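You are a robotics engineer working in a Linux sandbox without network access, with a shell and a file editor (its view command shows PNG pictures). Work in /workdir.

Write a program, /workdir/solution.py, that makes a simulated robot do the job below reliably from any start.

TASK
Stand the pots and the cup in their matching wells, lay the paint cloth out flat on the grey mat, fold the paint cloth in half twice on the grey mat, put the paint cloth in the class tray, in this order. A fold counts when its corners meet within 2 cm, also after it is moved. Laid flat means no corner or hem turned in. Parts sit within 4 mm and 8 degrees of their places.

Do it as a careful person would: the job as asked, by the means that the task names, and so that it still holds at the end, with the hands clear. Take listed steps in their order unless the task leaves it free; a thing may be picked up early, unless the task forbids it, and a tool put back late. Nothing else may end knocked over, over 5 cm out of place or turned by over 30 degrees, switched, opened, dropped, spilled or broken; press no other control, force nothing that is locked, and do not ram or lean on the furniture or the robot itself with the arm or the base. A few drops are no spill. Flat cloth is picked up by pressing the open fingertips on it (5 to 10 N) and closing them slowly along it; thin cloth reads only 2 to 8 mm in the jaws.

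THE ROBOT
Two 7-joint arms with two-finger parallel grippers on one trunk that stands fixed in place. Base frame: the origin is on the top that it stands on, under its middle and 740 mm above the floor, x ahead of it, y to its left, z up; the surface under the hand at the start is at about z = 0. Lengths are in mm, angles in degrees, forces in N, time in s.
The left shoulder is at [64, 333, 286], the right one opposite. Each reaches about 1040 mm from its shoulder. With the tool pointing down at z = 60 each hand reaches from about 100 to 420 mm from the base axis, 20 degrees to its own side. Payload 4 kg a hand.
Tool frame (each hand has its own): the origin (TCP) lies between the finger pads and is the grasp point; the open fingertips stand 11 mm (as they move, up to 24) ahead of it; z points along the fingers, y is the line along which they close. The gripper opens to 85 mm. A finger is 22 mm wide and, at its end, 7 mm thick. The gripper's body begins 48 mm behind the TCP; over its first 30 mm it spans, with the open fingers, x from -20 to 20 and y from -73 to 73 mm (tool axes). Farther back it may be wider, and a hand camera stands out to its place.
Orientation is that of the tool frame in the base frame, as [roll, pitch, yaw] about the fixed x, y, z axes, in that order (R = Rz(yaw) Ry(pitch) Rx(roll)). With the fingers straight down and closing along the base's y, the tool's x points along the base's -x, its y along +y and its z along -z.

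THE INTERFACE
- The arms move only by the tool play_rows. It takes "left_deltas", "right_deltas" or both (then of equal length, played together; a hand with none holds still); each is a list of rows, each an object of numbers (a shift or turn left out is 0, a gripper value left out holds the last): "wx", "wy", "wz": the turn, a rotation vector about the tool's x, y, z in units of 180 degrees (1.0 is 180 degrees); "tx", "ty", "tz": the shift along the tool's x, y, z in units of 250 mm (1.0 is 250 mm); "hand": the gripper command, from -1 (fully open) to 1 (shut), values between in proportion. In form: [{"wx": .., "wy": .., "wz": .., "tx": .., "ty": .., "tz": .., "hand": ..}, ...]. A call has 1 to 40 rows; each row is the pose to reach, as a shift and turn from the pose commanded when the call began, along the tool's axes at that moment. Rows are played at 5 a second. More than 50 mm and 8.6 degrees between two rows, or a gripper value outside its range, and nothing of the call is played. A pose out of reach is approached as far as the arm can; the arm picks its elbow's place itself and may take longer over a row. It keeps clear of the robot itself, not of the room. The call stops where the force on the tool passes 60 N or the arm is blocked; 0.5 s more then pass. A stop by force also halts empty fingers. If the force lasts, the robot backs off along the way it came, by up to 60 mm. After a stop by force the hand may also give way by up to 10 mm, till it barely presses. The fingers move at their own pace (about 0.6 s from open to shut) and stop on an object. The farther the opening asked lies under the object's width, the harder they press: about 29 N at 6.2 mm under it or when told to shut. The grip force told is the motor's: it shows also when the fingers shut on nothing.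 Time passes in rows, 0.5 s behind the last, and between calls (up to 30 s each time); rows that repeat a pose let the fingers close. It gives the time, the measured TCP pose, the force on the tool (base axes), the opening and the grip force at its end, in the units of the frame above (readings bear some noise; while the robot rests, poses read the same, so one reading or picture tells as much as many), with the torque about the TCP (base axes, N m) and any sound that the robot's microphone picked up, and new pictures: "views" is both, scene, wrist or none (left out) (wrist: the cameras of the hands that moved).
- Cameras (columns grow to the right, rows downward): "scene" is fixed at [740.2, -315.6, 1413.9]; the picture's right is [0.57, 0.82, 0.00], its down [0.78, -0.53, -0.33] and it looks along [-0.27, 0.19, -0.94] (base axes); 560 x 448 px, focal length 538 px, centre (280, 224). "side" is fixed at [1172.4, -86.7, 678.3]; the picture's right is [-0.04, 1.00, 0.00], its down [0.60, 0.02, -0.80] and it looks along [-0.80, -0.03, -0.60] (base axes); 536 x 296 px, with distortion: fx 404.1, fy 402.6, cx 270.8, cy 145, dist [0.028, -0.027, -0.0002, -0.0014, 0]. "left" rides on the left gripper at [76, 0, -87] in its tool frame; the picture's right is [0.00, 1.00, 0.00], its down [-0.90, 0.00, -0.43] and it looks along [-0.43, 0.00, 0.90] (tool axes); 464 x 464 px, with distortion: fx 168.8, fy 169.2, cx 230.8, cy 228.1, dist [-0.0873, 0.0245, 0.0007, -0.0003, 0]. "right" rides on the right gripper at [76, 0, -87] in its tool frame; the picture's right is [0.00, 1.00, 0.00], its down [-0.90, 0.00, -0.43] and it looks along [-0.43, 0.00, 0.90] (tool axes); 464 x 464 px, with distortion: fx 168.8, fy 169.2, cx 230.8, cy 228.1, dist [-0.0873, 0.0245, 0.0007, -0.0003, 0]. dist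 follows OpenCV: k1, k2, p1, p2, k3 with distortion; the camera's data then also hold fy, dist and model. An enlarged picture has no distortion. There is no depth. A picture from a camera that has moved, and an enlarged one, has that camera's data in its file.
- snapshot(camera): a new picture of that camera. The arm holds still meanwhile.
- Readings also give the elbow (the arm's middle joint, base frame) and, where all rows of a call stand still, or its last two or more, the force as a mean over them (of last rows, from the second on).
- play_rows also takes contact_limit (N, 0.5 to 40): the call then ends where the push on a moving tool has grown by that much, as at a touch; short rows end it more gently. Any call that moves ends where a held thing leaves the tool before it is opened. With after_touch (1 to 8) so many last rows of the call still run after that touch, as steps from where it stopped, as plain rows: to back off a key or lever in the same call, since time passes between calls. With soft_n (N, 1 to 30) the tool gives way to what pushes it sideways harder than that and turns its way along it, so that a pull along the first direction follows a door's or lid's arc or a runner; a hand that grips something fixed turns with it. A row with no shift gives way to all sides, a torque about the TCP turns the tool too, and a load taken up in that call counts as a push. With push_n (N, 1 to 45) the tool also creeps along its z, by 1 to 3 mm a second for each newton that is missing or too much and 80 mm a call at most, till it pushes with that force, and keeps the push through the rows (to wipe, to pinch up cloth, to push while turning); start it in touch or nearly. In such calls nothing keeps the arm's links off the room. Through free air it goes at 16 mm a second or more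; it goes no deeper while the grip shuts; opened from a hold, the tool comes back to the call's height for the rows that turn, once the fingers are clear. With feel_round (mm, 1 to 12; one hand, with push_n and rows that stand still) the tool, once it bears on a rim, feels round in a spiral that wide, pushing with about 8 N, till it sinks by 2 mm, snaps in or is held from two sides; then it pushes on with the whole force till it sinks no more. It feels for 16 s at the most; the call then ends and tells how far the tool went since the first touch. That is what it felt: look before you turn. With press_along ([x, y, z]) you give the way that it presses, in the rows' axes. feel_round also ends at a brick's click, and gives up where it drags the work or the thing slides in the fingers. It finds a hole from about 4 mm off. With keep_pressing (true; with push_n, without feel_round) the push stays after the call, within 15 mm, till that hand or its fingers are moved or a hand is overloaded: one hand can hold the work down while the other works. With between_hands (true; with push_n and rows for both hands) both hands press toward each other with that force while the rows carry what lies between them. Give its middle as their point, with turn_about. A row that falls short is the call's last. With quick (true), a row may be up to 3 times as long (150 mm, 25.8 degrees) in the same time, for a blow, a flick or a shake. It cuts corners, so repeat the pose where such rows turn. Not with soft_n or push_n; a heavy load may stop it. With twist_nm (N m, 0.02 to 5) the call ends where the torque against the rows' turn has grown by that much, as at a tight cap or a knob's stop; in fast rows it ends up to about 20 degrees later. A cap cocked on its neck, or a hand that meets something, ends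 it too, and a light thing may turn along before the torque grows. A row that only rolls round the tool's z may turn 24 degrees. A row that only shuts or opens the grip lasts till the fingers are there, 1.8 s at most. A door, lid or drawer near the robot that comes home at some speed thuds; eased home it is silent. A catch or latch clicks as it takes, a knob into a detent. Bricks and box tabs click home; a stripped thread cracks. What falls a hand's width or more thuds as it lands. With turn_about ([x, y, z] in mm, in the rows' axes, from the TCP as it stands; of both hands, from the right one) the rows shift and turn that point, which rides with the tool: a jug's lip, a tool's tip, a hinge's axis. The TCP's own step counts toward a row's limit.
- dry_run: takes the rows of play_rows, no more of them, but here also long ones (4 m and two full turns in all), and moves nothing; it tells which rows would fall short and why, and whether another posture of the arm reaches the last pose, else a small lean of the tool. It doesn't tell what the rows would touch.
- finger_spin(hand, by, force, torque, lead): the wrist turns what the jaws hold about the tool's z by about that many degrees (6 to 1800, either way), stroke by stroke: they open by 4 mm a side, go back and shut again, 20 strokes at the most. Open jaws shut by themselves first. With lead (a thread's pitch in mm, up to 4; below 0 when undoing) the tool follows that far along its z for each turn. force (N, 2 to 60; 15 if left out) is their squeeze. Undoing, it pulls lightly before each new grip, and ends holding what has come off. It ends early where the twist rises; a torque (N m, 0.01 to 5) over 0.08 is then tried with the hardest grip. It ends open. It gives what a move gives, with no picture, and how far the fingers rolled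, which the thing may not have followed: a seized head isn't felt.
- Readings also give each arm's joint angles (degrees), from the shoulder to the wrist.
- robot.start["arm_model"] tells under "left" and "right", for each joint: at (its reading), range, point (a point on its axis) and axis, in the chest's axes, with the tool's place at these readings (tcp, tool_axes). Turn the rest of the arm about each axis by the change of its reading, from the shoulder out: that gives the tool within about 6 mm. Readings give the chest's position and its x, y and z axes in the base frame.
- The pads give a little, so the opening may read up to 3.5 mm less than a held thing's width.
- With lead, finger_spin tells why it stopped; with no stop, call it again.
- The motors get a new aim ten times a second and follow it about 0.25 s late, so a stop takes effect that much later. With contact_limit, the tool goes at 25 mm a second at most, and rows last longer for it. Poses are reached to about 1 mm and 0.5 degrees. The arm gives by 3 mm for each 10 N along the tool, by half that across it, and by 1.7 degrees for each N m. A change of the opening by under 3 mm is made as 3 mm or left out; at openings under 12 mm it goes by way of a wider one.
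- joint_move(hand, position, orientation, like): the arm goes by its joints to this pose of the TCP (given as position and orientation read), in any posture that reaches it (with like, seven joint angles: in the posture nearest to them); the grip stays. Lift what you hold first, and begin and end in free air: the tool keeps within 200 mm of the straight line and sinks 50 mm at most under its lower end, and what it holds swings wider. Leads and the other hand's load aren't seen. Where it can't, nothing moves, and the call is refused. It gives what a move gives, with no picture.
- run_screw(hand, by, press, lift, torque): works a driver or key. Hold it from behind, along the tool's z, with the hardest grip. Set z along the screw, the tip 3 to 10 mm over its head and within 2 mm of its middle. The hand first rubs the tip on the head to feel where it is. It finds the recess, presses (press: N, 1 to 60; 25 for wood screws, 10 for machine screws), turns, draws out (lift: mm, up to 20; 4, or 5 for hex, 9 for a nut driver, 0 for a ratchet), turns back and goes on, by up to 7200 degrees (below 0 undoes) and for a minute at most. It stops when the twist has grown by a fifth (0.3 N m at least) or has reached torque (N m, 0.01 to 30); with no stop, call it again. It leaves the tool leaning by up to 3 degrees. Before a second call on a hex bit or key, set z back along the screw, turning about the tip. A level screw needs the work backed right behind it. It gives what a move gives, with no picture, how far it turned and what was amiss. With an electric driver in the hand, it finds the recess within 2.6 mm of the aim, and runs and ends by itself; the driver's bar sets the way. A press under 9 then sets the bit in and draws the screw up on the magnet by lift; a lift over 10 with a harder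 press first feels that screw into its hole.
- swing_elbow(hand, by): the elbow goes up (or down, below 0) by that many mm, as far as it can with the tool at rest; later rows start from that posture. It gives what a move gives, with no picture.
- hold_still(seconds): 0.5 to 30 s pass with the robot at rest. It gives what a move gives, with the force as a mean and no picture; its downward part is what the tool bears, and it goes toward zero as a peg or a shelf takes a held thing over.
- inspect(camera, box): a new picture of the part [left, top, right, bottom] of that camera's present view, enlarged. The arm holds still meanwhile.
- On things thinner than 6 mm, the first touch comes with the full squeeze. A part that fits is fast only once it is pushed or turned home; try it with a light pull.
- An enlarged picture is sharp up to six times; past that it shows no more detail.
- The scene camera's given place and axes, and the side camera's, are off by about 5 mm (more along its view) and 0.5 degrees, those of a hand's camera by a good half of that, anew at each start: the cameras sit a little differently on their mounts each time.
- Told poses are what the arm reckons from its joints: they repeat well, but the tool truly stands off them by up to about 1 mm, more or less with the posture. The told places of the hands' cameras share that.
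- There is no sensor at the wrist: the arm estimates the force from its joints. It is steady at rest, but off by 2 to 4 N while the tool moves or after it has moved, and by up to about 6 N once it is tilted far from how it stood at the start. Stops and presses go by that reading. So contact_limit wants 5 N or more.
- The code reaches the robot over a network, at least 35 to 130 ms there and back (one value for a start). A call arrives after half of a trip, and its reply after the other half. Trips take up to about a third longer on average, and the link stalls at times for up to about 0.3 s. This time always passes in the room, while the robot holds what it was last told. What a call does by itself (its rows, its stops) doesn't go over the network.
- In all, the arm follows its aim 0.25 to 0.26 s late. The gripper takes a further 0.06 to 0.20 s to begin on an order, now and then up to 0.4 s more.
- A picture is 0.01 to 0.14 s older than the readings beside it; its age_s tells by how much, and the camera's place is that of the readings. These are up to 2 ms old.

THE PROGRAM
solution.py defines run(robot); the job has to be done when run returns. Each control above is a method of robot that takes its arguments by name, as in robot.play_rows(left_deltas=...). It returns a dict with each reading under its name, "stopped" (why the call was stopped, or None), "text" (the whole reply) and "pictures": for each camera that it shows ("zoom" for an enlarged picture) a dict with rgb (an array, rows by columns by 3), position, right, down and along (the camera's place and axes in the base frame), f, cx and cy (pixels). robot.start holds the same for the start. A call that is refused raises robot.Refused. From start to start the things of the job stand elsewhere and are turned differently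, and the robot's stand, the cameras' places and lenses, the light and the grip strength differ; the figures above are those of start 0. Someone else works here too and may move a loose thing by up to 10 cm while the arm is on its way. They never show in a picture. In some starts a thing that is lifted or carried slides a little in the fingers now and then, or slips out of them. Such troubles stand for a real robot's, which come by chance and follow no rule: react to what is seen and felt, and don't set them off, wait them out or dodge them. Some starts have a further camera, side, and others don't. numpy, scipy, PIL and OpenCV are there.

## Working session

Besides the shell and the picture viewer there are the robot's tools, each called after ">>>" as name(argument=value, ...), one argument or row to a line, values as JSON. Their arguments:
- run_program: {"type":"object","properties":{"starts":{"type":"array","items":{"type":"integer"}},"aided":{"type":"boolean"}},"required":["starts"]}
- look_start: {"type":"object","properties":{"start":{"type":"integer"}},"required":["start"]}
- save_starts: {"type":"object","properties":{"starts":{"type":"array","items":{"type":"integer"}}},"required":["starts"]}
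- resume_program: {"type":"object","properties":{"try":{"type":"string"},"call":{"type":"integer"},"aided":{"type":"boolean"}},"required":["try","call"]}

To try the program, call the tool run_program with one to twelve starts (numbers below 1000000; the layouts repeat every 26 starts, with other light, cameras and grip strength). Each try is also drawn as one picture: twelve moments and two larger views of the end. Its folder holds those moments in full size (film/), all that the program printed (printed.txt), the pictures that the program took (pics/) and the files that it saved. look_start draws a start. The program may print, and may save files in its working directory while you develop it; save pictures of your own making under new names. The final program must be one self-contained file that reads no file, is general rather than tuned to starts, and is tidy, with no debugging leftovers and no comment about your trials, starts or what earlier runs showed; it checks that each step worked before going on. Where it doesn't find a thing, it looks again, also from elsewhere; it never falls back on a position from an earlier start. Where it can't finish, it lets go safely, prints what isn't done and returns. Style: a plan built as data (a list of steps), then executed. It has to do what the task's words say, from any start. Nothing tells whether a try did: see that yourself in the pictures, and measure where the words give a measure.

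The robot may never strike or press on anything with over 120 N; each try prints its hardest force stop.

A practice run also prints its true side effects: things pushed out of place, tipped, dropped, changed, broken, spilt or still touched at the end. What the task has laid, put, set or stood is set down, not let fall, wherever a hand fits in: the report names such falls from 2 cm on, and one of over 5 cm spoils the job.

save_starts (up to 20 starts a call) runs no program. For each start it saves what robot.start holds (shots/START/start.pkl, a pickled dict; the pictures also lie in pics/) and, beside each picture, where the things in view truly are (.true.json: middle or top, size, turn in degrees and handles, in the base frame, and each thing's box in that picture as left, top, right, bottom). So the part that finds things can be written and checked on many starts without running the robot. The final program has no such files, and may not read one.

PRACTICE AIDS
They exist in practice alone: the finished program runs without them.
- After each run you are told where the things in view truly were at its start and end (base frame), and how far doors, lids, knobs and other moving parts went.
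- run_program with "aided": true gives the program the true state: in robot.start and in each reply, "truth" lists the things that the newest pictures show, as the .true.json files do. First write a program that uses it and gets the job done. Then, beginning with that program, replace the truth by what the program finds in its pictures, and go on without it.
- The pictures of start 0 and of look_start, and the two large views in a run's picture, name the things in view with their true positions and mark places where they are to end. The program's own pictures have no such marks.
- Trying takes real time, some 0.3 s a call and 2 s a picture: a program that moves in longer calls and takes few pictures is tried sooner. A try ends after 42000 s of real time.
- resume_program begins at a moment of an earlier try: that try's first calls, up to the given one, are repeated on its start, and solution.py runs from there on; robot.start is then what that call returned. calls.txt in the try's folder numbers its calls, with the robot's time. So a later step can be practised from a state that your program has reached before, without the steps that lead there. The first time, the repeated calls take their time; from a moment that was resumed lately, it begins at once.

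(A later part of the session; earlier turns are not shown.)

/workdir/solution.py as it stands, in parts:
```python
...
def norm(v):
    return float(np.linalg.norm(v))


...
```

```bash
cd /workdir && cat t56.py && echo ------- && cat t57.py && echo ------- && cat t58.py && ls runs/051_start313 runs/051_start313/film && ls runs/051_start313/pics | wc -l
```

```text
import numpy as np, itertools, math
D={312:([[454,-270,7],[454,-264,11],[453,-263,8],[463,-262,7]],[(404,-263),(404,-301),(405,-338),(405,-376),(406,-414),(408,-456)],(496,-361,-90)),
314:([[453,-168,7],[461,-160,14],[462,-160,12],[458,-160,11]],[(402,-163),(402,-199),(402,-238),(402,-276),(402,-314),(404,-356)],(495,-262,-90)),
316:([[452,-212,13],[458,-212,10],[453,-219,7],[454,-214,14]],[(403,-211),(402,-249),(401,-287),(401,-323),(400,-363),(401,-404)],(493,-311,-91)),
318:([[458,-209,9],[470,-203,10],[467,-203,11],[461,-212,7]],[(403,-211),(403,-249),(403,-288),(402,-326),(404,-364),(406,-406)],(495,-312,-90)),
320:([[457,-208,8],[454,-206,10],[453,-207,11],[462,-212,7]],[(403,-211),(402,-248),(402,-287),(402,-324),(402,-362),(404,-405)],(494,-312,-90)),
322:([[411,-169,7],[413,-162,12],[414,-162,10],[417,-161,7]],[(357,-163),(357,-201),(357,-238),(357,-276),(356,-315),(357,-358)],(448,-263,-90)),
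324:([[451,-221,7],[456,-212,10],[456,-211,8],[459,-210,7]],[(403,-213),(404,-250),(404,-289),(404,-326),(403,-364),(406,-407)],(495,-312,-90)),
326:([[367,-166,9],[370,-156,9],[370,-158,15],[370,-167,7]],[(302,-173),(306,-209),(311,-247),(315,-286),(320,-323),(327,-365)],(405,-262,-83)),
328:([[466,-216,7],[456,-214,9],[456,-209,7],[466,-210,8]],[(405,-210),(405,-249),(405,-286),(405,-324),(405,-362),(406,-405)],(496,-311,-90)),
330:([[464,-209,8],[465,-208,10],[462,-207,13],[462,-217,7]],[(403,-215),(404,-252),(403,-291),(403,-329),(403,-367),(406,-408)],(495,-314,-90)),
332:([[451,-224,10],[454,-221,11],[453,-225,15],[456,-226,8]],[(405,-214),(405,-251),(405,-289),(405,-327),(405,-366),(407,-407)],(496,-313,-90)),
334:([[417,-359,13],[426,-365,7],[421,-360,9],[419,-359,11]],[(355,-361),(355,-400),(355,-437),(355,-476),(354,-513),(356,-555)],(446,-462,-90))}
wells=np.array([(-92,-51.8+38*k) for k in (4,3,2,1,0)]+[(-90,-93.4)])
for s,(C,P,T) in D.items():
    C=np.array(C,float); a=math.radians(T[2]+90); ax=np.array([[math.cos(a),math.sin(a)],[-math.sin(a),math.cos(a)]])
    W=np.array(T[:2])+wells@ax
    print(s,'corners apart (3D) %.1f'%max(np.linalg.norm(p-q) for p,q in itertools.combinations(C,2)),'| off wells',np.linalg.norm(np.array(P)-W,axis=1).round(1),'| corners in tray uv',((C[:,:2]-T[:2])@ax.T).round().max(0),((C[:,:2]-T[:2])@ax.T).round().min(0))
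-------
import glob, json, cv2, numpy as np, solution as S
MAT={312:(410,120),314:(410,220),316:(410,170),318:(410,170),320:(410,170),322:(360,220),324:(410,170),326:(360,220),328:(410,170),330:(410,170),332:(410,170),334:(360,20)}
rows={k:[] for k in ('flat','one','two','tray')}
for s,m in MAT.items():
    Z=sorted(glob.glob(f'runs/050_start{s}/pics/*_zoom.json'),key=lambda p:int(p.split('/')[-1].split('_')[0]))
    seq=[]
    for z in Z[-7:]:
        p=json.load(open(z)); p['rgb']=cv2.imread(z[:-4]+'png')[...,::-1]; v=S.View(p,85)
        h,w=v.rgb.shape[:2]; d=np.array([(w/2-v.centre[0])/v.focal[0],(h/2-v.centre[1])/v.focal[1],1])@v.axes; c=(v.position-d*v.position[2]/d[2])[:2]
        tray=c[1]<m[1]-350
        g=S.ClothSight(v,c,330,10 if tray else 2,tray); seq.append((z,v,g,tray))
    pick={'tray':seq[-1]}
    pick['two']=[q for q in seq if not q[3] and q[2].share<0.35][-1]
    pick['one']=[q for q in seq if not q[3] and 0.45<q[2].share<0.6][-1]
    pick['flat']=[q for q in seq if not q[3] and q[2].share>0.9][-1]
    out=f'{s}'
    for k,r,step in (('flat',230,1.1),('one',225,1.08),('two',130,0.62),('tray',150,0.72)):
        z,v,g,_=pick[k]; q=g.outline(); G=S.Grid.around(g.centre,r,step); im=v.sample(v.rgb,G.points(10 if k=='tray' else 2))[::-1,::-1,::-1]
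        im=cv2.resize(np.ascontiguousarray(im.astype(np.uint8)),(418,418)); cv2.putText(im,f'{s} {k}',(4,16),0,0.55,(0,255,255),2); rows[k].append(im)
        out+=f" | {k} {z.split('/')[-1][:3]} {np.sort(S.sides_of(q)).round().astype(int).tolist()}"+('' if k=='tray' else f" margin {np.min(S.MAT_SIZE/2-np.abs(q-m)):.0f}")
    print(out)
for k,ims in rows.items(): cv2.imwrite(f'v/r050_{k}.png',np.vstack([np.hstack(ims[i:i+4]) for i in (0,4,8)]))
-------
import json, cv2, numpy as np, solution as S
ims=[]
for s,n in ((314,140),(316,332)):
    z=f'runs/050_start{s}/pics/{n}_zoom.json'; p=json.load(open(z)); p['rgb']=cv2.imread(z[:-4]+'png')[...,::-1]; v=S.View(p,85)
    h,w=v.rgb.shape[:2]; d=np.array([(w/2-v.centre[0])/v.focal[0],(h/2-v.centre[1])/v.focal[1],1])@v.axes; c=(v.position-d*v.position[2]/d[2])[:2]
    g=S.ClothSight(v,c,330,1); q=g.outline(); k=q[np.argmax(q@(-1,1))]
    print(s,v.position.round(),k.round(),[(c.xy.round().tolist(),round(c.score,2),round(c.tip,2)) for c in g.corners])
    G=S.Grid.around(k+(20,-20),45,0.15); im=np.ascontiguousarray(v.sample(v.rgb,G.points(1))[::-1,::-1,::-1].astype(np.uint8))
    n=im.shape[0]; px=lambda p:tuple(int(n-1-x) for x in G.cell(p)[::-1])
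    for a,b in zip(q,np.roll(q,-1,0)): cv2.line(im,px(a),px(b),(0,255,0),1)
    cv2.line(im,(20,20),(20+67,20),(0,255,255),3); cv2.putText(im,f'10 mm   {s}',(95,26),0,0.6,(0,255,255),2); ims.append(im)
cv2.imwrite('v/r050_corner.png',np.hstack(ims))
runs/051_start313:
calls.txt
film
film.png
pics
printed.txt
solution.py

runs/051_start313/film:
00_0s.png
01_28s.png
02_50s.png
03_75s.png
04_98s.png
05_124s.png
06_148s.png
07_181s.png
08_227s.png
09_293s.png
10_362s.png
11_430s.png
120
```

```bash
cd /workdir && cat > t65.py <<'E'
import numpy as np, itertools, math
D={313:([[456,-222,7],[458,-216,11],[457,-215,9],[462,-215,8]],[(403,-211),(402,-249),(402,-288),(403,-326),(402,-364),(404,-405)],(495,-312,-90)),
315:([[461,-224,9],[470,-216,8],[466,-215,17],[464,-224,7]],[(404,-218),(404,-255),(404,-294),(405,-332),(405,-370),(407,-412)],(496,-316,-89)),
317:([[456,-229,7],[461,-224,13],[462,-223,11],[463,-224,7]],[(404,-212),(404,-250),(404,-288),(404,-327),(404,-365),(406,-406)],(495,-312,-90)),
319:([[462,-268,7],[460,-262,14],[460,-262,12],[468,-264,8]],[(406,-261),(406,-298),(406,-337),(406,-375),(406,-414),(408,-454)],(497,-361,-90)),
321:([[468,-210,8],[464,-210,9],[464,-210,14],[466,-218,7]],[(404,-213),(403,-251),(403,-290),(403,-327),(404,-365),(406,-407)],(495,-313,-90)),
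323:([[416,-163,11],[416,-168,7],[415,-162,8],[417,-162,10]],[(353,-162),(352,-200),(353,-238),(352,-275),(353,-314),(355,-356)],(445,-262,-90)),
325:([[464,-223,7],[464,-214,10],[464,-214,9],[469,-215,7]],[(408,-212),(408,-251),(408,-289),(408,-326),(408,-363),(410,-406)],(499,-312,-90)),
327:([[459,-214,9],[465,-205,9],[463,-204,11],[464,-214,7]],[(401,-208),(400,-246),(400,-284),(400,-322),(400,-361),(401,-402)],(493,-309,-91)),
329:([[459,-222,7],[457,-213,11],[460,-213,10],[464,-213,7]],[(402,-213),(402,-251),(402,-289),(402,-327),(403,-365),(405,-407)],(495,-312,-90)),
331:([[401,-219,7],[407,-212,11],[407,-209,10],[403,-218,8]],[(349,-212),(349,-251),(351,-288),(350,-326),(350,-364),(352,-406)],(442,-312,-90)),
333:([[459,-166,12],[466,-161,12],[464,-161,14],[460,-170,9]],[(405,-163),(405,-201),(405,-240),(405,-277),(405,-316),(407,-357)],(496,-263,-90)),
335:([[465,-309,12],[467,-315,7],[467,-310,8],[465,-309,10]],[(402,-313),(402,-349),(402,-387),(403,-425),(402,-463),(404,-506)],(495,-412,-90))}
wells=np.array([(-92,-51.8+38*k) for k in (4,3,2,1,0)]+[(-90,-93.4)])
for s,(C,P,T) in D.items():
    C=np.array(C,float); a=math.radians(T[2]+90); ax=np.array([[math.cos(a),math.sin(a)],[-math.sin(a),math.cos(a)]])
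    W=np.array(T[:2])+wells@ax
    print(s,'corners apart (3D) %.1f'%max(np.linalg.norm(p-q) for p,q in itertools.combinations(C,2)),'| off wells',np.linalg.norm(np.array(P)-W,axis=1).round(1),'| corners in tray uv',((C[:,:2]-T[:2])@ax.T).round().max(0),((C[:,:2]-T[:2])@ax.T).round().min(0))
E
python3 t65.py
sed -e 's/^MAT=.*/MAT={313:(410,170),315:(410,170),317:(410,170),319:(410,120),321:(410,170),323:(360,220),325:(410,170),327:(410,170),329:(410,170),331:(360,170),333:(410,220),335:(410,70)}/' -e 's/050/051/g' t57.py > t66.py && python3 t66.py; cmp solution.py runs/051_start313/solution.py && echo "tested file is the current one"
```

```text
313 corners apart (3D) 9.3 | off wells [0.8 1.3 1.  0.2 1.  1.1] | corners in tray uv [-33.  97.] [-39.  90.]
315 corners apart (3D) 13.6 | off wells [1.8 1.1 0.7 1.  0.6 1.2] | corners in tray uv [-24. 102.] [-33.  93.]
317 corners apart (3D) 9.4 | off wells [1.  1.  1.  1.6 1.6 1.2] | corners in tray uv [-32.  89.] [-39.  83.]
319 corners apart (3D) 10.2 | off wells [1.  1.3 1.  1.  1.6 1.1] | corners in tray uv [-29.  99.] [-37.  93.]
321 corners apart (3D) 10.8 | off wells [1.  0.2 1.2 0.2 1.  1.2] | corners in tray uv [-27. 103.] [-31.  95.]
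323 corners apart (3D) 6.8 | off wells [0.2 1.  0.2 1.3 0.2 0.6] | corners in tray uv [-28. 100.] [-30.  94.]
325 corners apart (3D) 9.5 | off wells [1.  1.6 1.6 1.  1.3 1.2] | corners in tray uv [-30.  98.] [-35.  89.]
327 corners apart (3D) 11.0 | off wells [1.9 2.2 1.6 1.1 1.8 1.2] | corners in tray uv [-30. 104.] [-36.  94.]
329 corners apart (3D) 10.3 | off wells [1.6 1.6 1.6 1.6 1.2 1.6] | corners in tray uv [-31.  99.] [-38.  90.]
331 corners apart (3D) 12.0 | off wells [1.  1.6 1.  0.2 0.2 0.6] | corners in tray uv [-35. 103.] [-41.  93.]
333 corners apart (3D) 11.2 | off wells [1.  1.  1.6 1.  1.6 1.2] | corners in tray uv [-30. 102.] [-37.  93.]
335 corners apart (3D) 8.1 | off wells [1.6 1.3 1.3 0.8 1.3 1.2] | corners in tray uv [-28. 103.] [-30.  97.]
313 | flat 154 [274, 276, 390, 393] margin 19 | one 170 [138, 139, 391, 396] margin 29 | two 184 [137, 138, 200, 201] margin 24 | tray 199 [136, 137, 197, 199]
315 | flat 273 [276, 277, 393, 393] margin 9 | one 283 [137, 139, 392, 401] margin 26 | two 297 [137, 145, 200, 204] margin 22 | tray 312 [136, 143, 199, 202]
317 | flat 142 [277, 279, 390, 394] margin 11 | one 158 [138, 140, 391, 401] margin 34 | two 172 [140, 141, 203, 206] margin 20 | tray 188 [137, 140, 201, 203]
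319 | flat 152 [277, 278, 388, 393] margin 9 | one 164 [137, 139, 390, 396] margin 31 | two 179 [138, 144, 201, 203] margin 16 | tray 194 [136, 142, 199, 202]
321 | flat 161 [278, 279, 394, 400] margin 14 | one 172 [139, 140, 400, 403] margin 29 | two 186 [139, 142, 203, 206] margin 22 | tray 202 [137, 141, 203, 204]
323 | flat 240 [277, 280, 393, 393] margin 22 | one 251 [138, 140, 391, 401] margin 29 | two 264 [140, 140, 203, 205] margin 25 | tray 279 [137, 140, 199, 204]
325 | flat 146 [272, 275, 387, 388] margin 18 | one 162 [135, 137, 388, 393] margin 29 | two 176 [135, 138, 198, 199] margin 19 | tray 191 [133, 136, 195, 197]
327 | flat 214 [279, 280, 397, 398] margin 17 | one 226 [139, 141, 398, 403] margin 20 | two 239 [139, 144, 204, 208] margin 31 | tray 254 [137, 143, 201, 205]
329 | flat 139 [275, 276, 389, 392] margin 8 | one 151 [137, 137, 389, 398] margin 25 | two 165 [137, 140, 200, 202] margin 23 | tray 181 [136, 139, 198, 200]
331 | flat 145 [278, 279, 391, 393] margin 21 | one 161 [139, 139, 396, 398] margin 34 | two 176 [138, 144, 204, 204] margin 26 | tray 191 [138, 142, 200, 204]
333 | flat 239 [278, 279, 394, 396] margin 12 | one 251 [138, 139, 397, 401] margin 26 | two 264 [139, 144, 202, 205] margin 21 | tray 279 [136, 144, 201, 202]
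335 | flat 138 [278, 281, 396, 399] margin 13 | one 151 [138, 141, 399, 405] margin 24 | two 165 [141, 141, 205, 207] margin 28 | tray 181 [139, 140, 201, 207]
tested file is the current one
```

View /workdir/v/r051_flat.png

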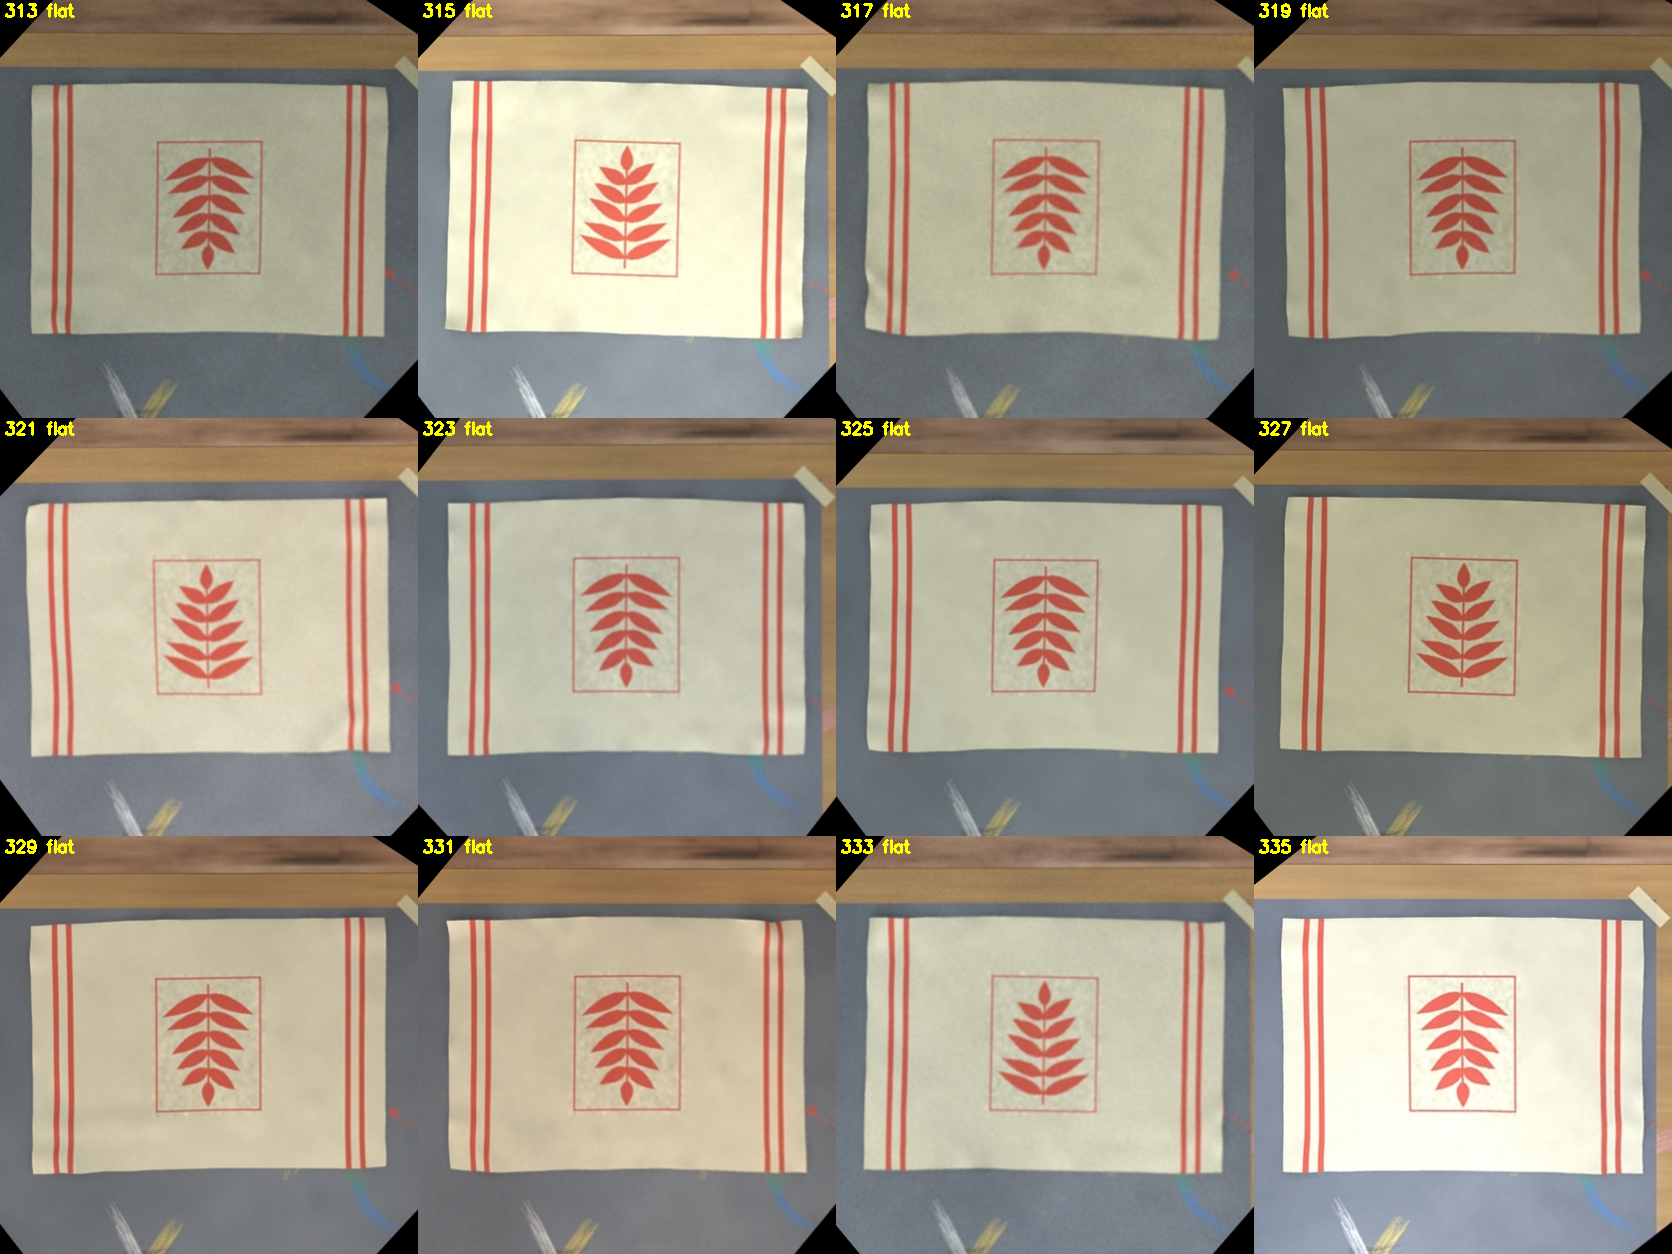

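View /workdir/v/r051_one.png

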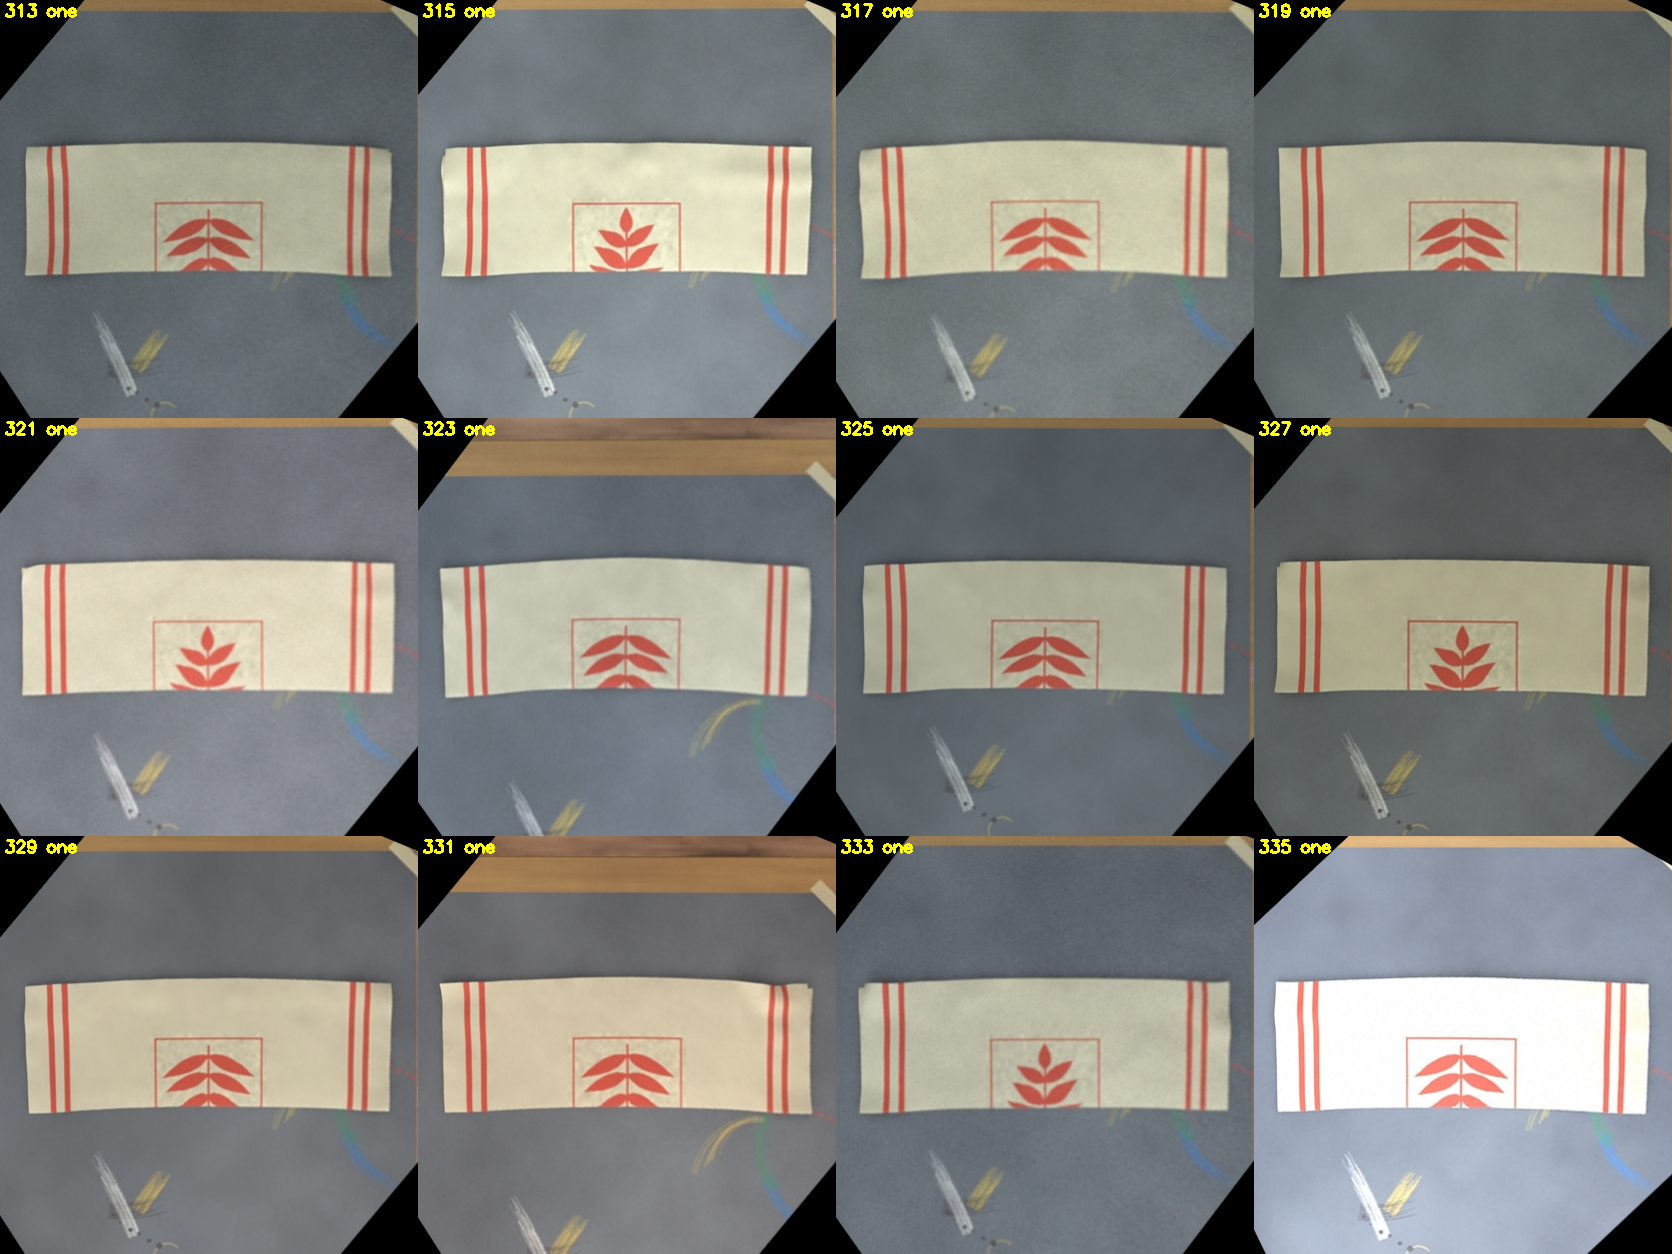

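View /workdir/v/r051_two.png

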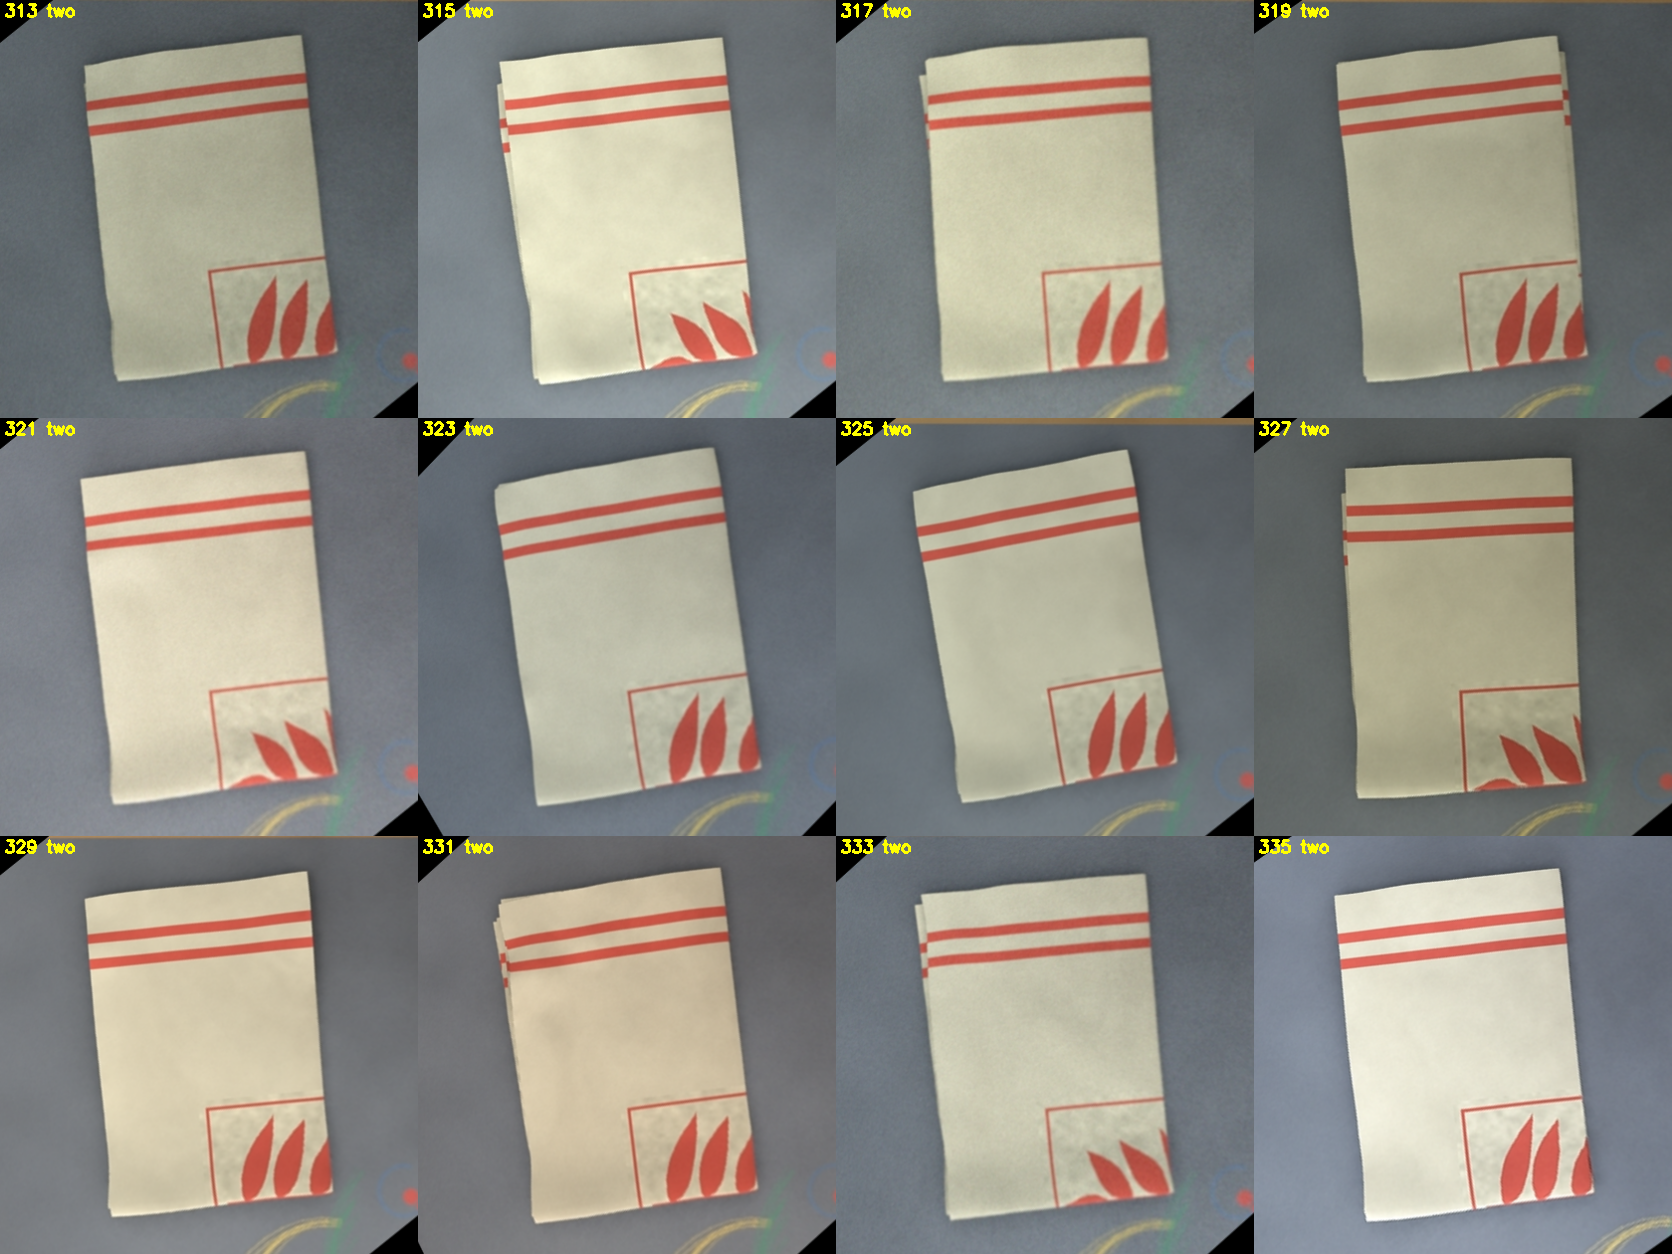

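View /workdir/v/r051_tray.png

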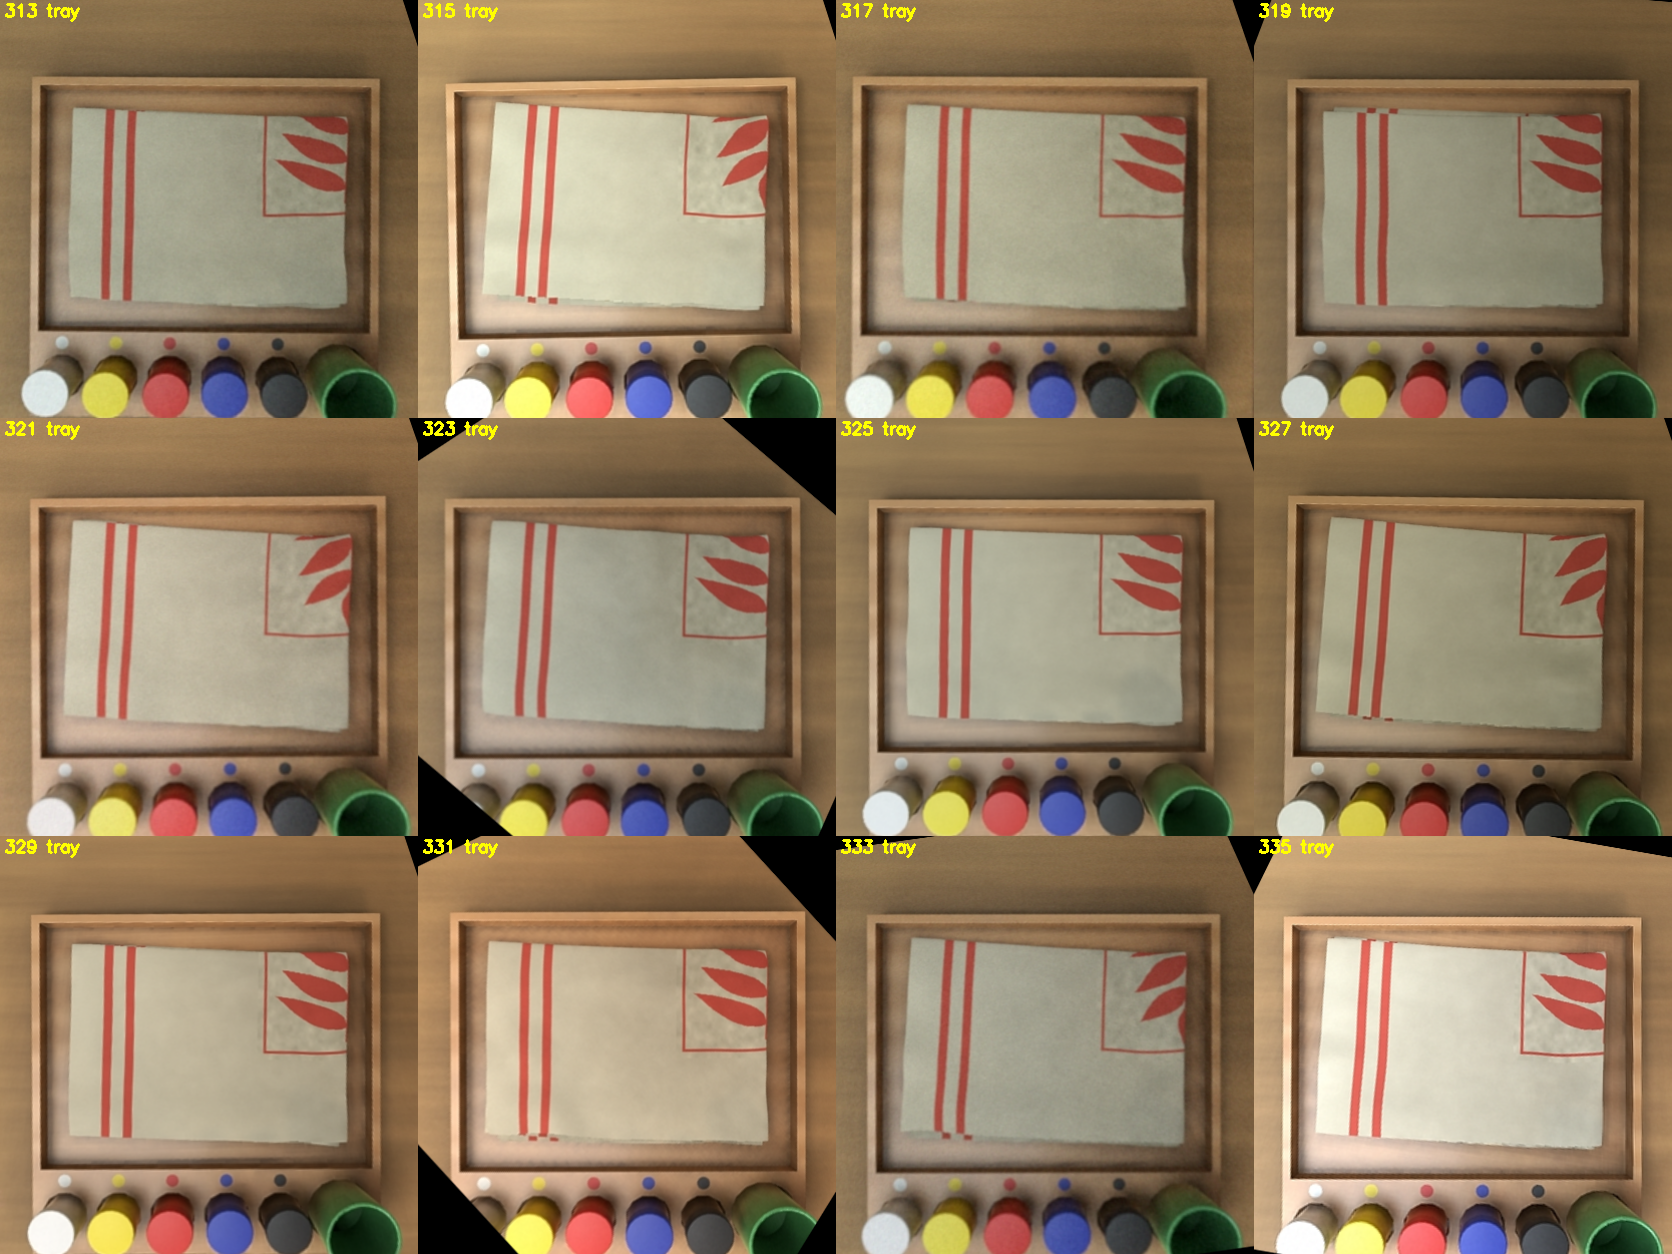

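```bash
cd /workdir && sed -e 's/((314,140),(316,332))/((321,161),(317,142),(331,145))/' -e 's/050/051/g' -e 's/k=q\[np.argmax(q@(-1,1))\]/d={321:(1,1),317:(-1,1),331:(1,-1)}[s]; k=q[np.argmax(q@d)]/' -e 's/k+(20,-20)/k-20*np.array(d)/' t58.py > t67.py && python3 t67.py; awk 'NR>=1' runs/051_start327/calls.txt | sed -n 1,3p; grep -n "" runs/051_start327/calls.txt | sed -n 48,110p | cut -c1-170; echo; sed -n 6,32p runs/051_start313/calls.txt | cut -c1-170; ls runs/051_start327/pics | grep png | head -70 | tr '\n' ' '; echo; ls runs/051_start313/pics | grep png | head -24 | tr '\n' ' '
```

```text
321 [494. 118. 509.] [640. 344.] [([646.0, -55.0], 1.0, 1.0), ([641.0, 342.0], 1.0, 1.0), ([362.0, 336.0], 0.99, 1.0), ([367.0, -58.0], 0.97, 1.0)]
317 [498. 146. 509.] [370. 344.] [([645.0, 341.0], 1.0, 1.0), ([640.0, -53.0], 0.99, 1.0), ([369.0, 346.0], 0.99, 0.98), ([362.0, -47.0], 0.97, 1.0)]
331 [445. 141. 508.] [588. -52.] [([587.0, 339.0], 1.0, 1.0), ([308.0, 340.0], 1.0, 1.0), ([584.0, -53.0], 0.99, 1.0), ([307.0, -54.0], 0.97, 1.0)]
1 4.9 s play_rows
2 7.3 s play_rows
3 12.5 s play_rows
48:48 100.5 s play_rows
49:49 102.5 s play_rows
50:50 103.5 s play_rows
51:51 108.0 s play_rows
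52:52 109.2 s play_rows
53:53 110.2 s play_rows
54:54 111.3 s play_rows
55:55 112.3 s play_rows
56:56 129.3 s play_rows
57:57 130.1 s play_rows
58:58 132.9 s play_rows
59:59 134.7 s play_rows
60:60 135.8 s play_rows
61:61 136.9 s play_rows
62:62 138.1 s play_rows
63:63 140.0 s play_rows
64:64 140.2 s dry_run
65:65 141.4 s play_rows
66:66 141.5 s dry_run
67:67 145.7 s play_rows
68:68 145.8 s dry_run
69:69 150.2 s play_rows
70:70 152.9 s dry_run
71:71 155.7 s play_rows
72:72 157.7 s play_rows
73:73 159.2 s play_rows
74:74 163.6 s play_rows
75:75 165.2 s play_rows
76:76 166.4 s play_rows
77:77 167.7 s play_rows
78:78 169.0 s play_rows
79:79 170.8 s play_rows
80:80 170.9 s dry_run
81:81 173.9 s play_rows
82:82 174.0 s dry_run
83:83 178.4 s play_rows
84:84 178.5 s dry_run
85:85 182.7 s play_rows
86:86 185.4 s dry_run
87:87 187.4 s play_rows
88:88 189.4 s play_rows
89:89 190.4 s play_rows
90:90 193.8 s play_rows
91:91 195.6 s play_rows
92:92 197.2 s play_rows
93:93 200.7 s play_rows
94:94 201.5 s play_rows
95:95 203.4 s play_rows
96:96 205.2 s play_rows
97:97 205.6 s dry_run
98:98 205.7 s dry_run
99:99 208.9 s play_rows
100:100 209.8 s play_rows
101:101 211.8 s play_rows
102:102 212.8 s play_rows
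103:103 215.8 s play_rows
104:104 220.0 s play_rows
105:105 220.8 s play_rows
106:106 223.0 s play_rows
107:107 225.0 s play_rows
108:108 225.2 s snapshot
109:109 230.5 s play_rows
110:110 234.9 s play_rows

6 21.1 s play_rows
7 22.0 s dry_run
8 24.8 s play_rows
9 25.9 s play_rows
10 27.9 s play_rows
11 28.9 s play_rows
12 30.8 s play_rows
13 33.8 s play_rows
14 34.1 s dry_run
15 37.2 s play_rows
16 37.3 s dry_run
17 41.7 s play_rows
18 41.9 s dry_run
19 46.1 s play_rows
20 49.6 s dry_run
21 52.3 s play_rows
22 54.3 s play_rows
23 55.3 s play_rows
24 58.5 s play_rows
25 60.6 s play_rows
26 62.6 s play_rows
27 64.6 s play_rows
28 65.3 s dry_run
29 67.7 s play_rows
30 68.7 s play_rows
31 70.7 s play_rows
32 71.7 s play_rows
000_left.png 000_right.png 000_scene.png 000_side.png 001_left.png 001_right.png 002_left.png 002_right.png 004_right.png 006_right.png 007_right.png 008_right.png 011_right.png 016_right.png 021_right.png 024_right.png 029_right.png 034_right.png 037_right.png 042_right.png 047_right.png 050_right.png 055_right.png 059_right.png 062_right.png 067_right.png 076_right.png 084_right.png 086_right.png 089_right.png 095_right.png 103_right.png 106_right.png 108_right.png 114_right.png 115_right.png 121_right.png 124_right.png 129_right.png 134_right.png 135_scene.png 136_right.png 137_right.png 138_zoom.png 148_right.png 149_zoom.png 162_left.png 163_zoom.png 176_right.png 177_zoom.png 186_left.png 186_right.png 187_zoom.png 203_right.png 205_zoom.png 213_left.png 213_right.png 214_zoom.png 225_left.png 225_right.png 226_zoom.png 238_left.png 238_right.png 239_zoom.png 240_right.png 253_left.png 253_right.png 254_zoom.png 255_right.png 257_right.png 
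000_left.png 000_right.png 000_scene.png 000_side.png 001_left.png 001_right.png 002_left.png 002_right.png 004_right.png 006_right.png 007_right.png 008_right.png 011_right.png 017_right.png 020_right.png 022_right.png 025_right.png 032_right.png 036_right.png 038_right.png 043_right.png 045_right.png 050_right.png 053_right.png 
```

View /workdir/v/r051_corner.png

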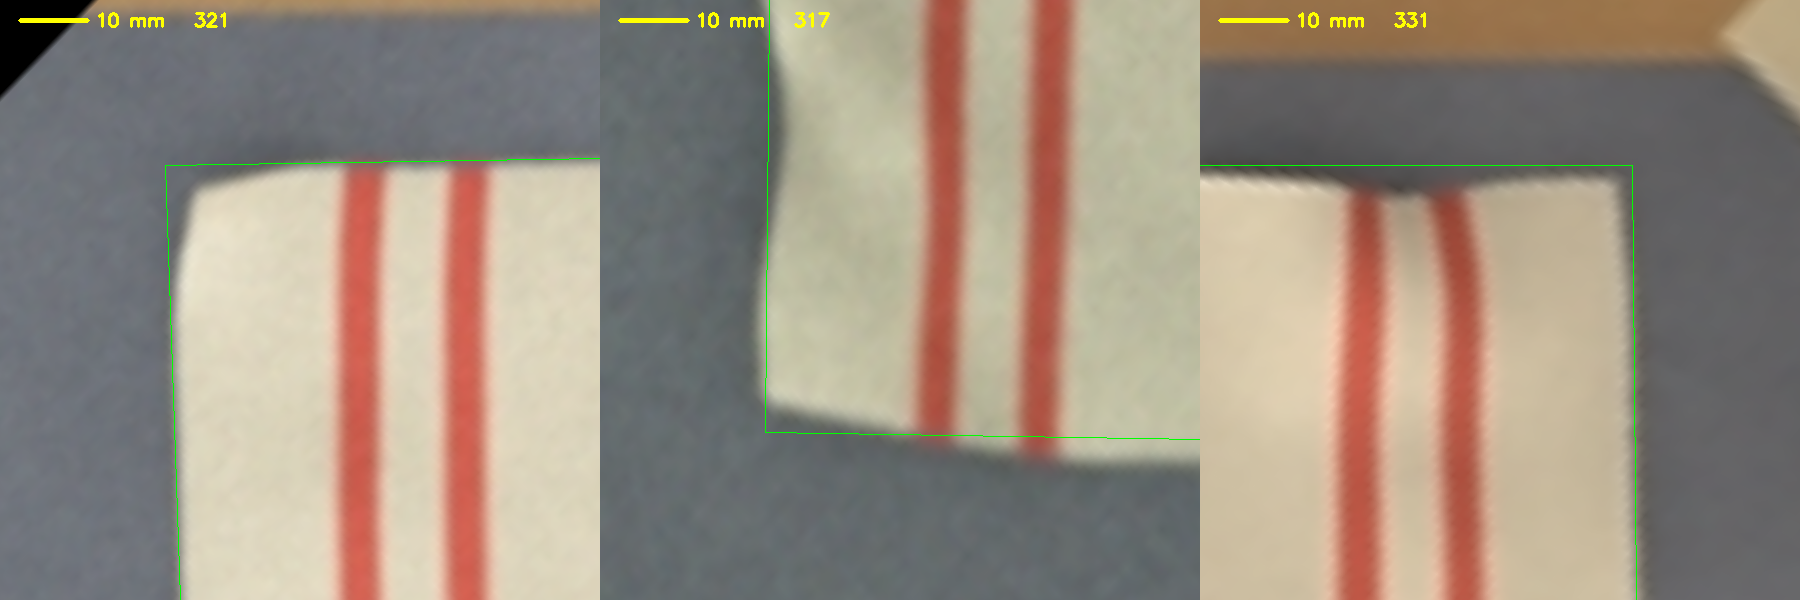

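```bash
cd /workdir && cat > t68.py <<'E'
import cv2, numpy as np
def sheet(run, ns, out, cols):
    ims=[]
    for n in ns:
        im=cv2.imread(f'runs/051_start{run}/pics/{n:03d}_right.png'); im=cv2.resize(im,(400,400)); cv2.putText(im,f'{run} #{n}',(4,18),0,0.6,(0,255,255),2); ims.append(im)
    while len(ims)%cols: ims.append(np.zeros_like(ims[0]))
    cv2.imwrite(out,np.vstack([np.hstack(ims[i:i+cols]) for i in range(0,len(ims),cols)]))
sheet(327,[55,59,62,67,76,84,86,89,95,103,106,108],'v/r051_327.png',4)
sheet(313,[11,17,20,22,25,32,36,38],'v/r051_313.png',4)
E
python3 t68.py
```

```text
(no output)
```

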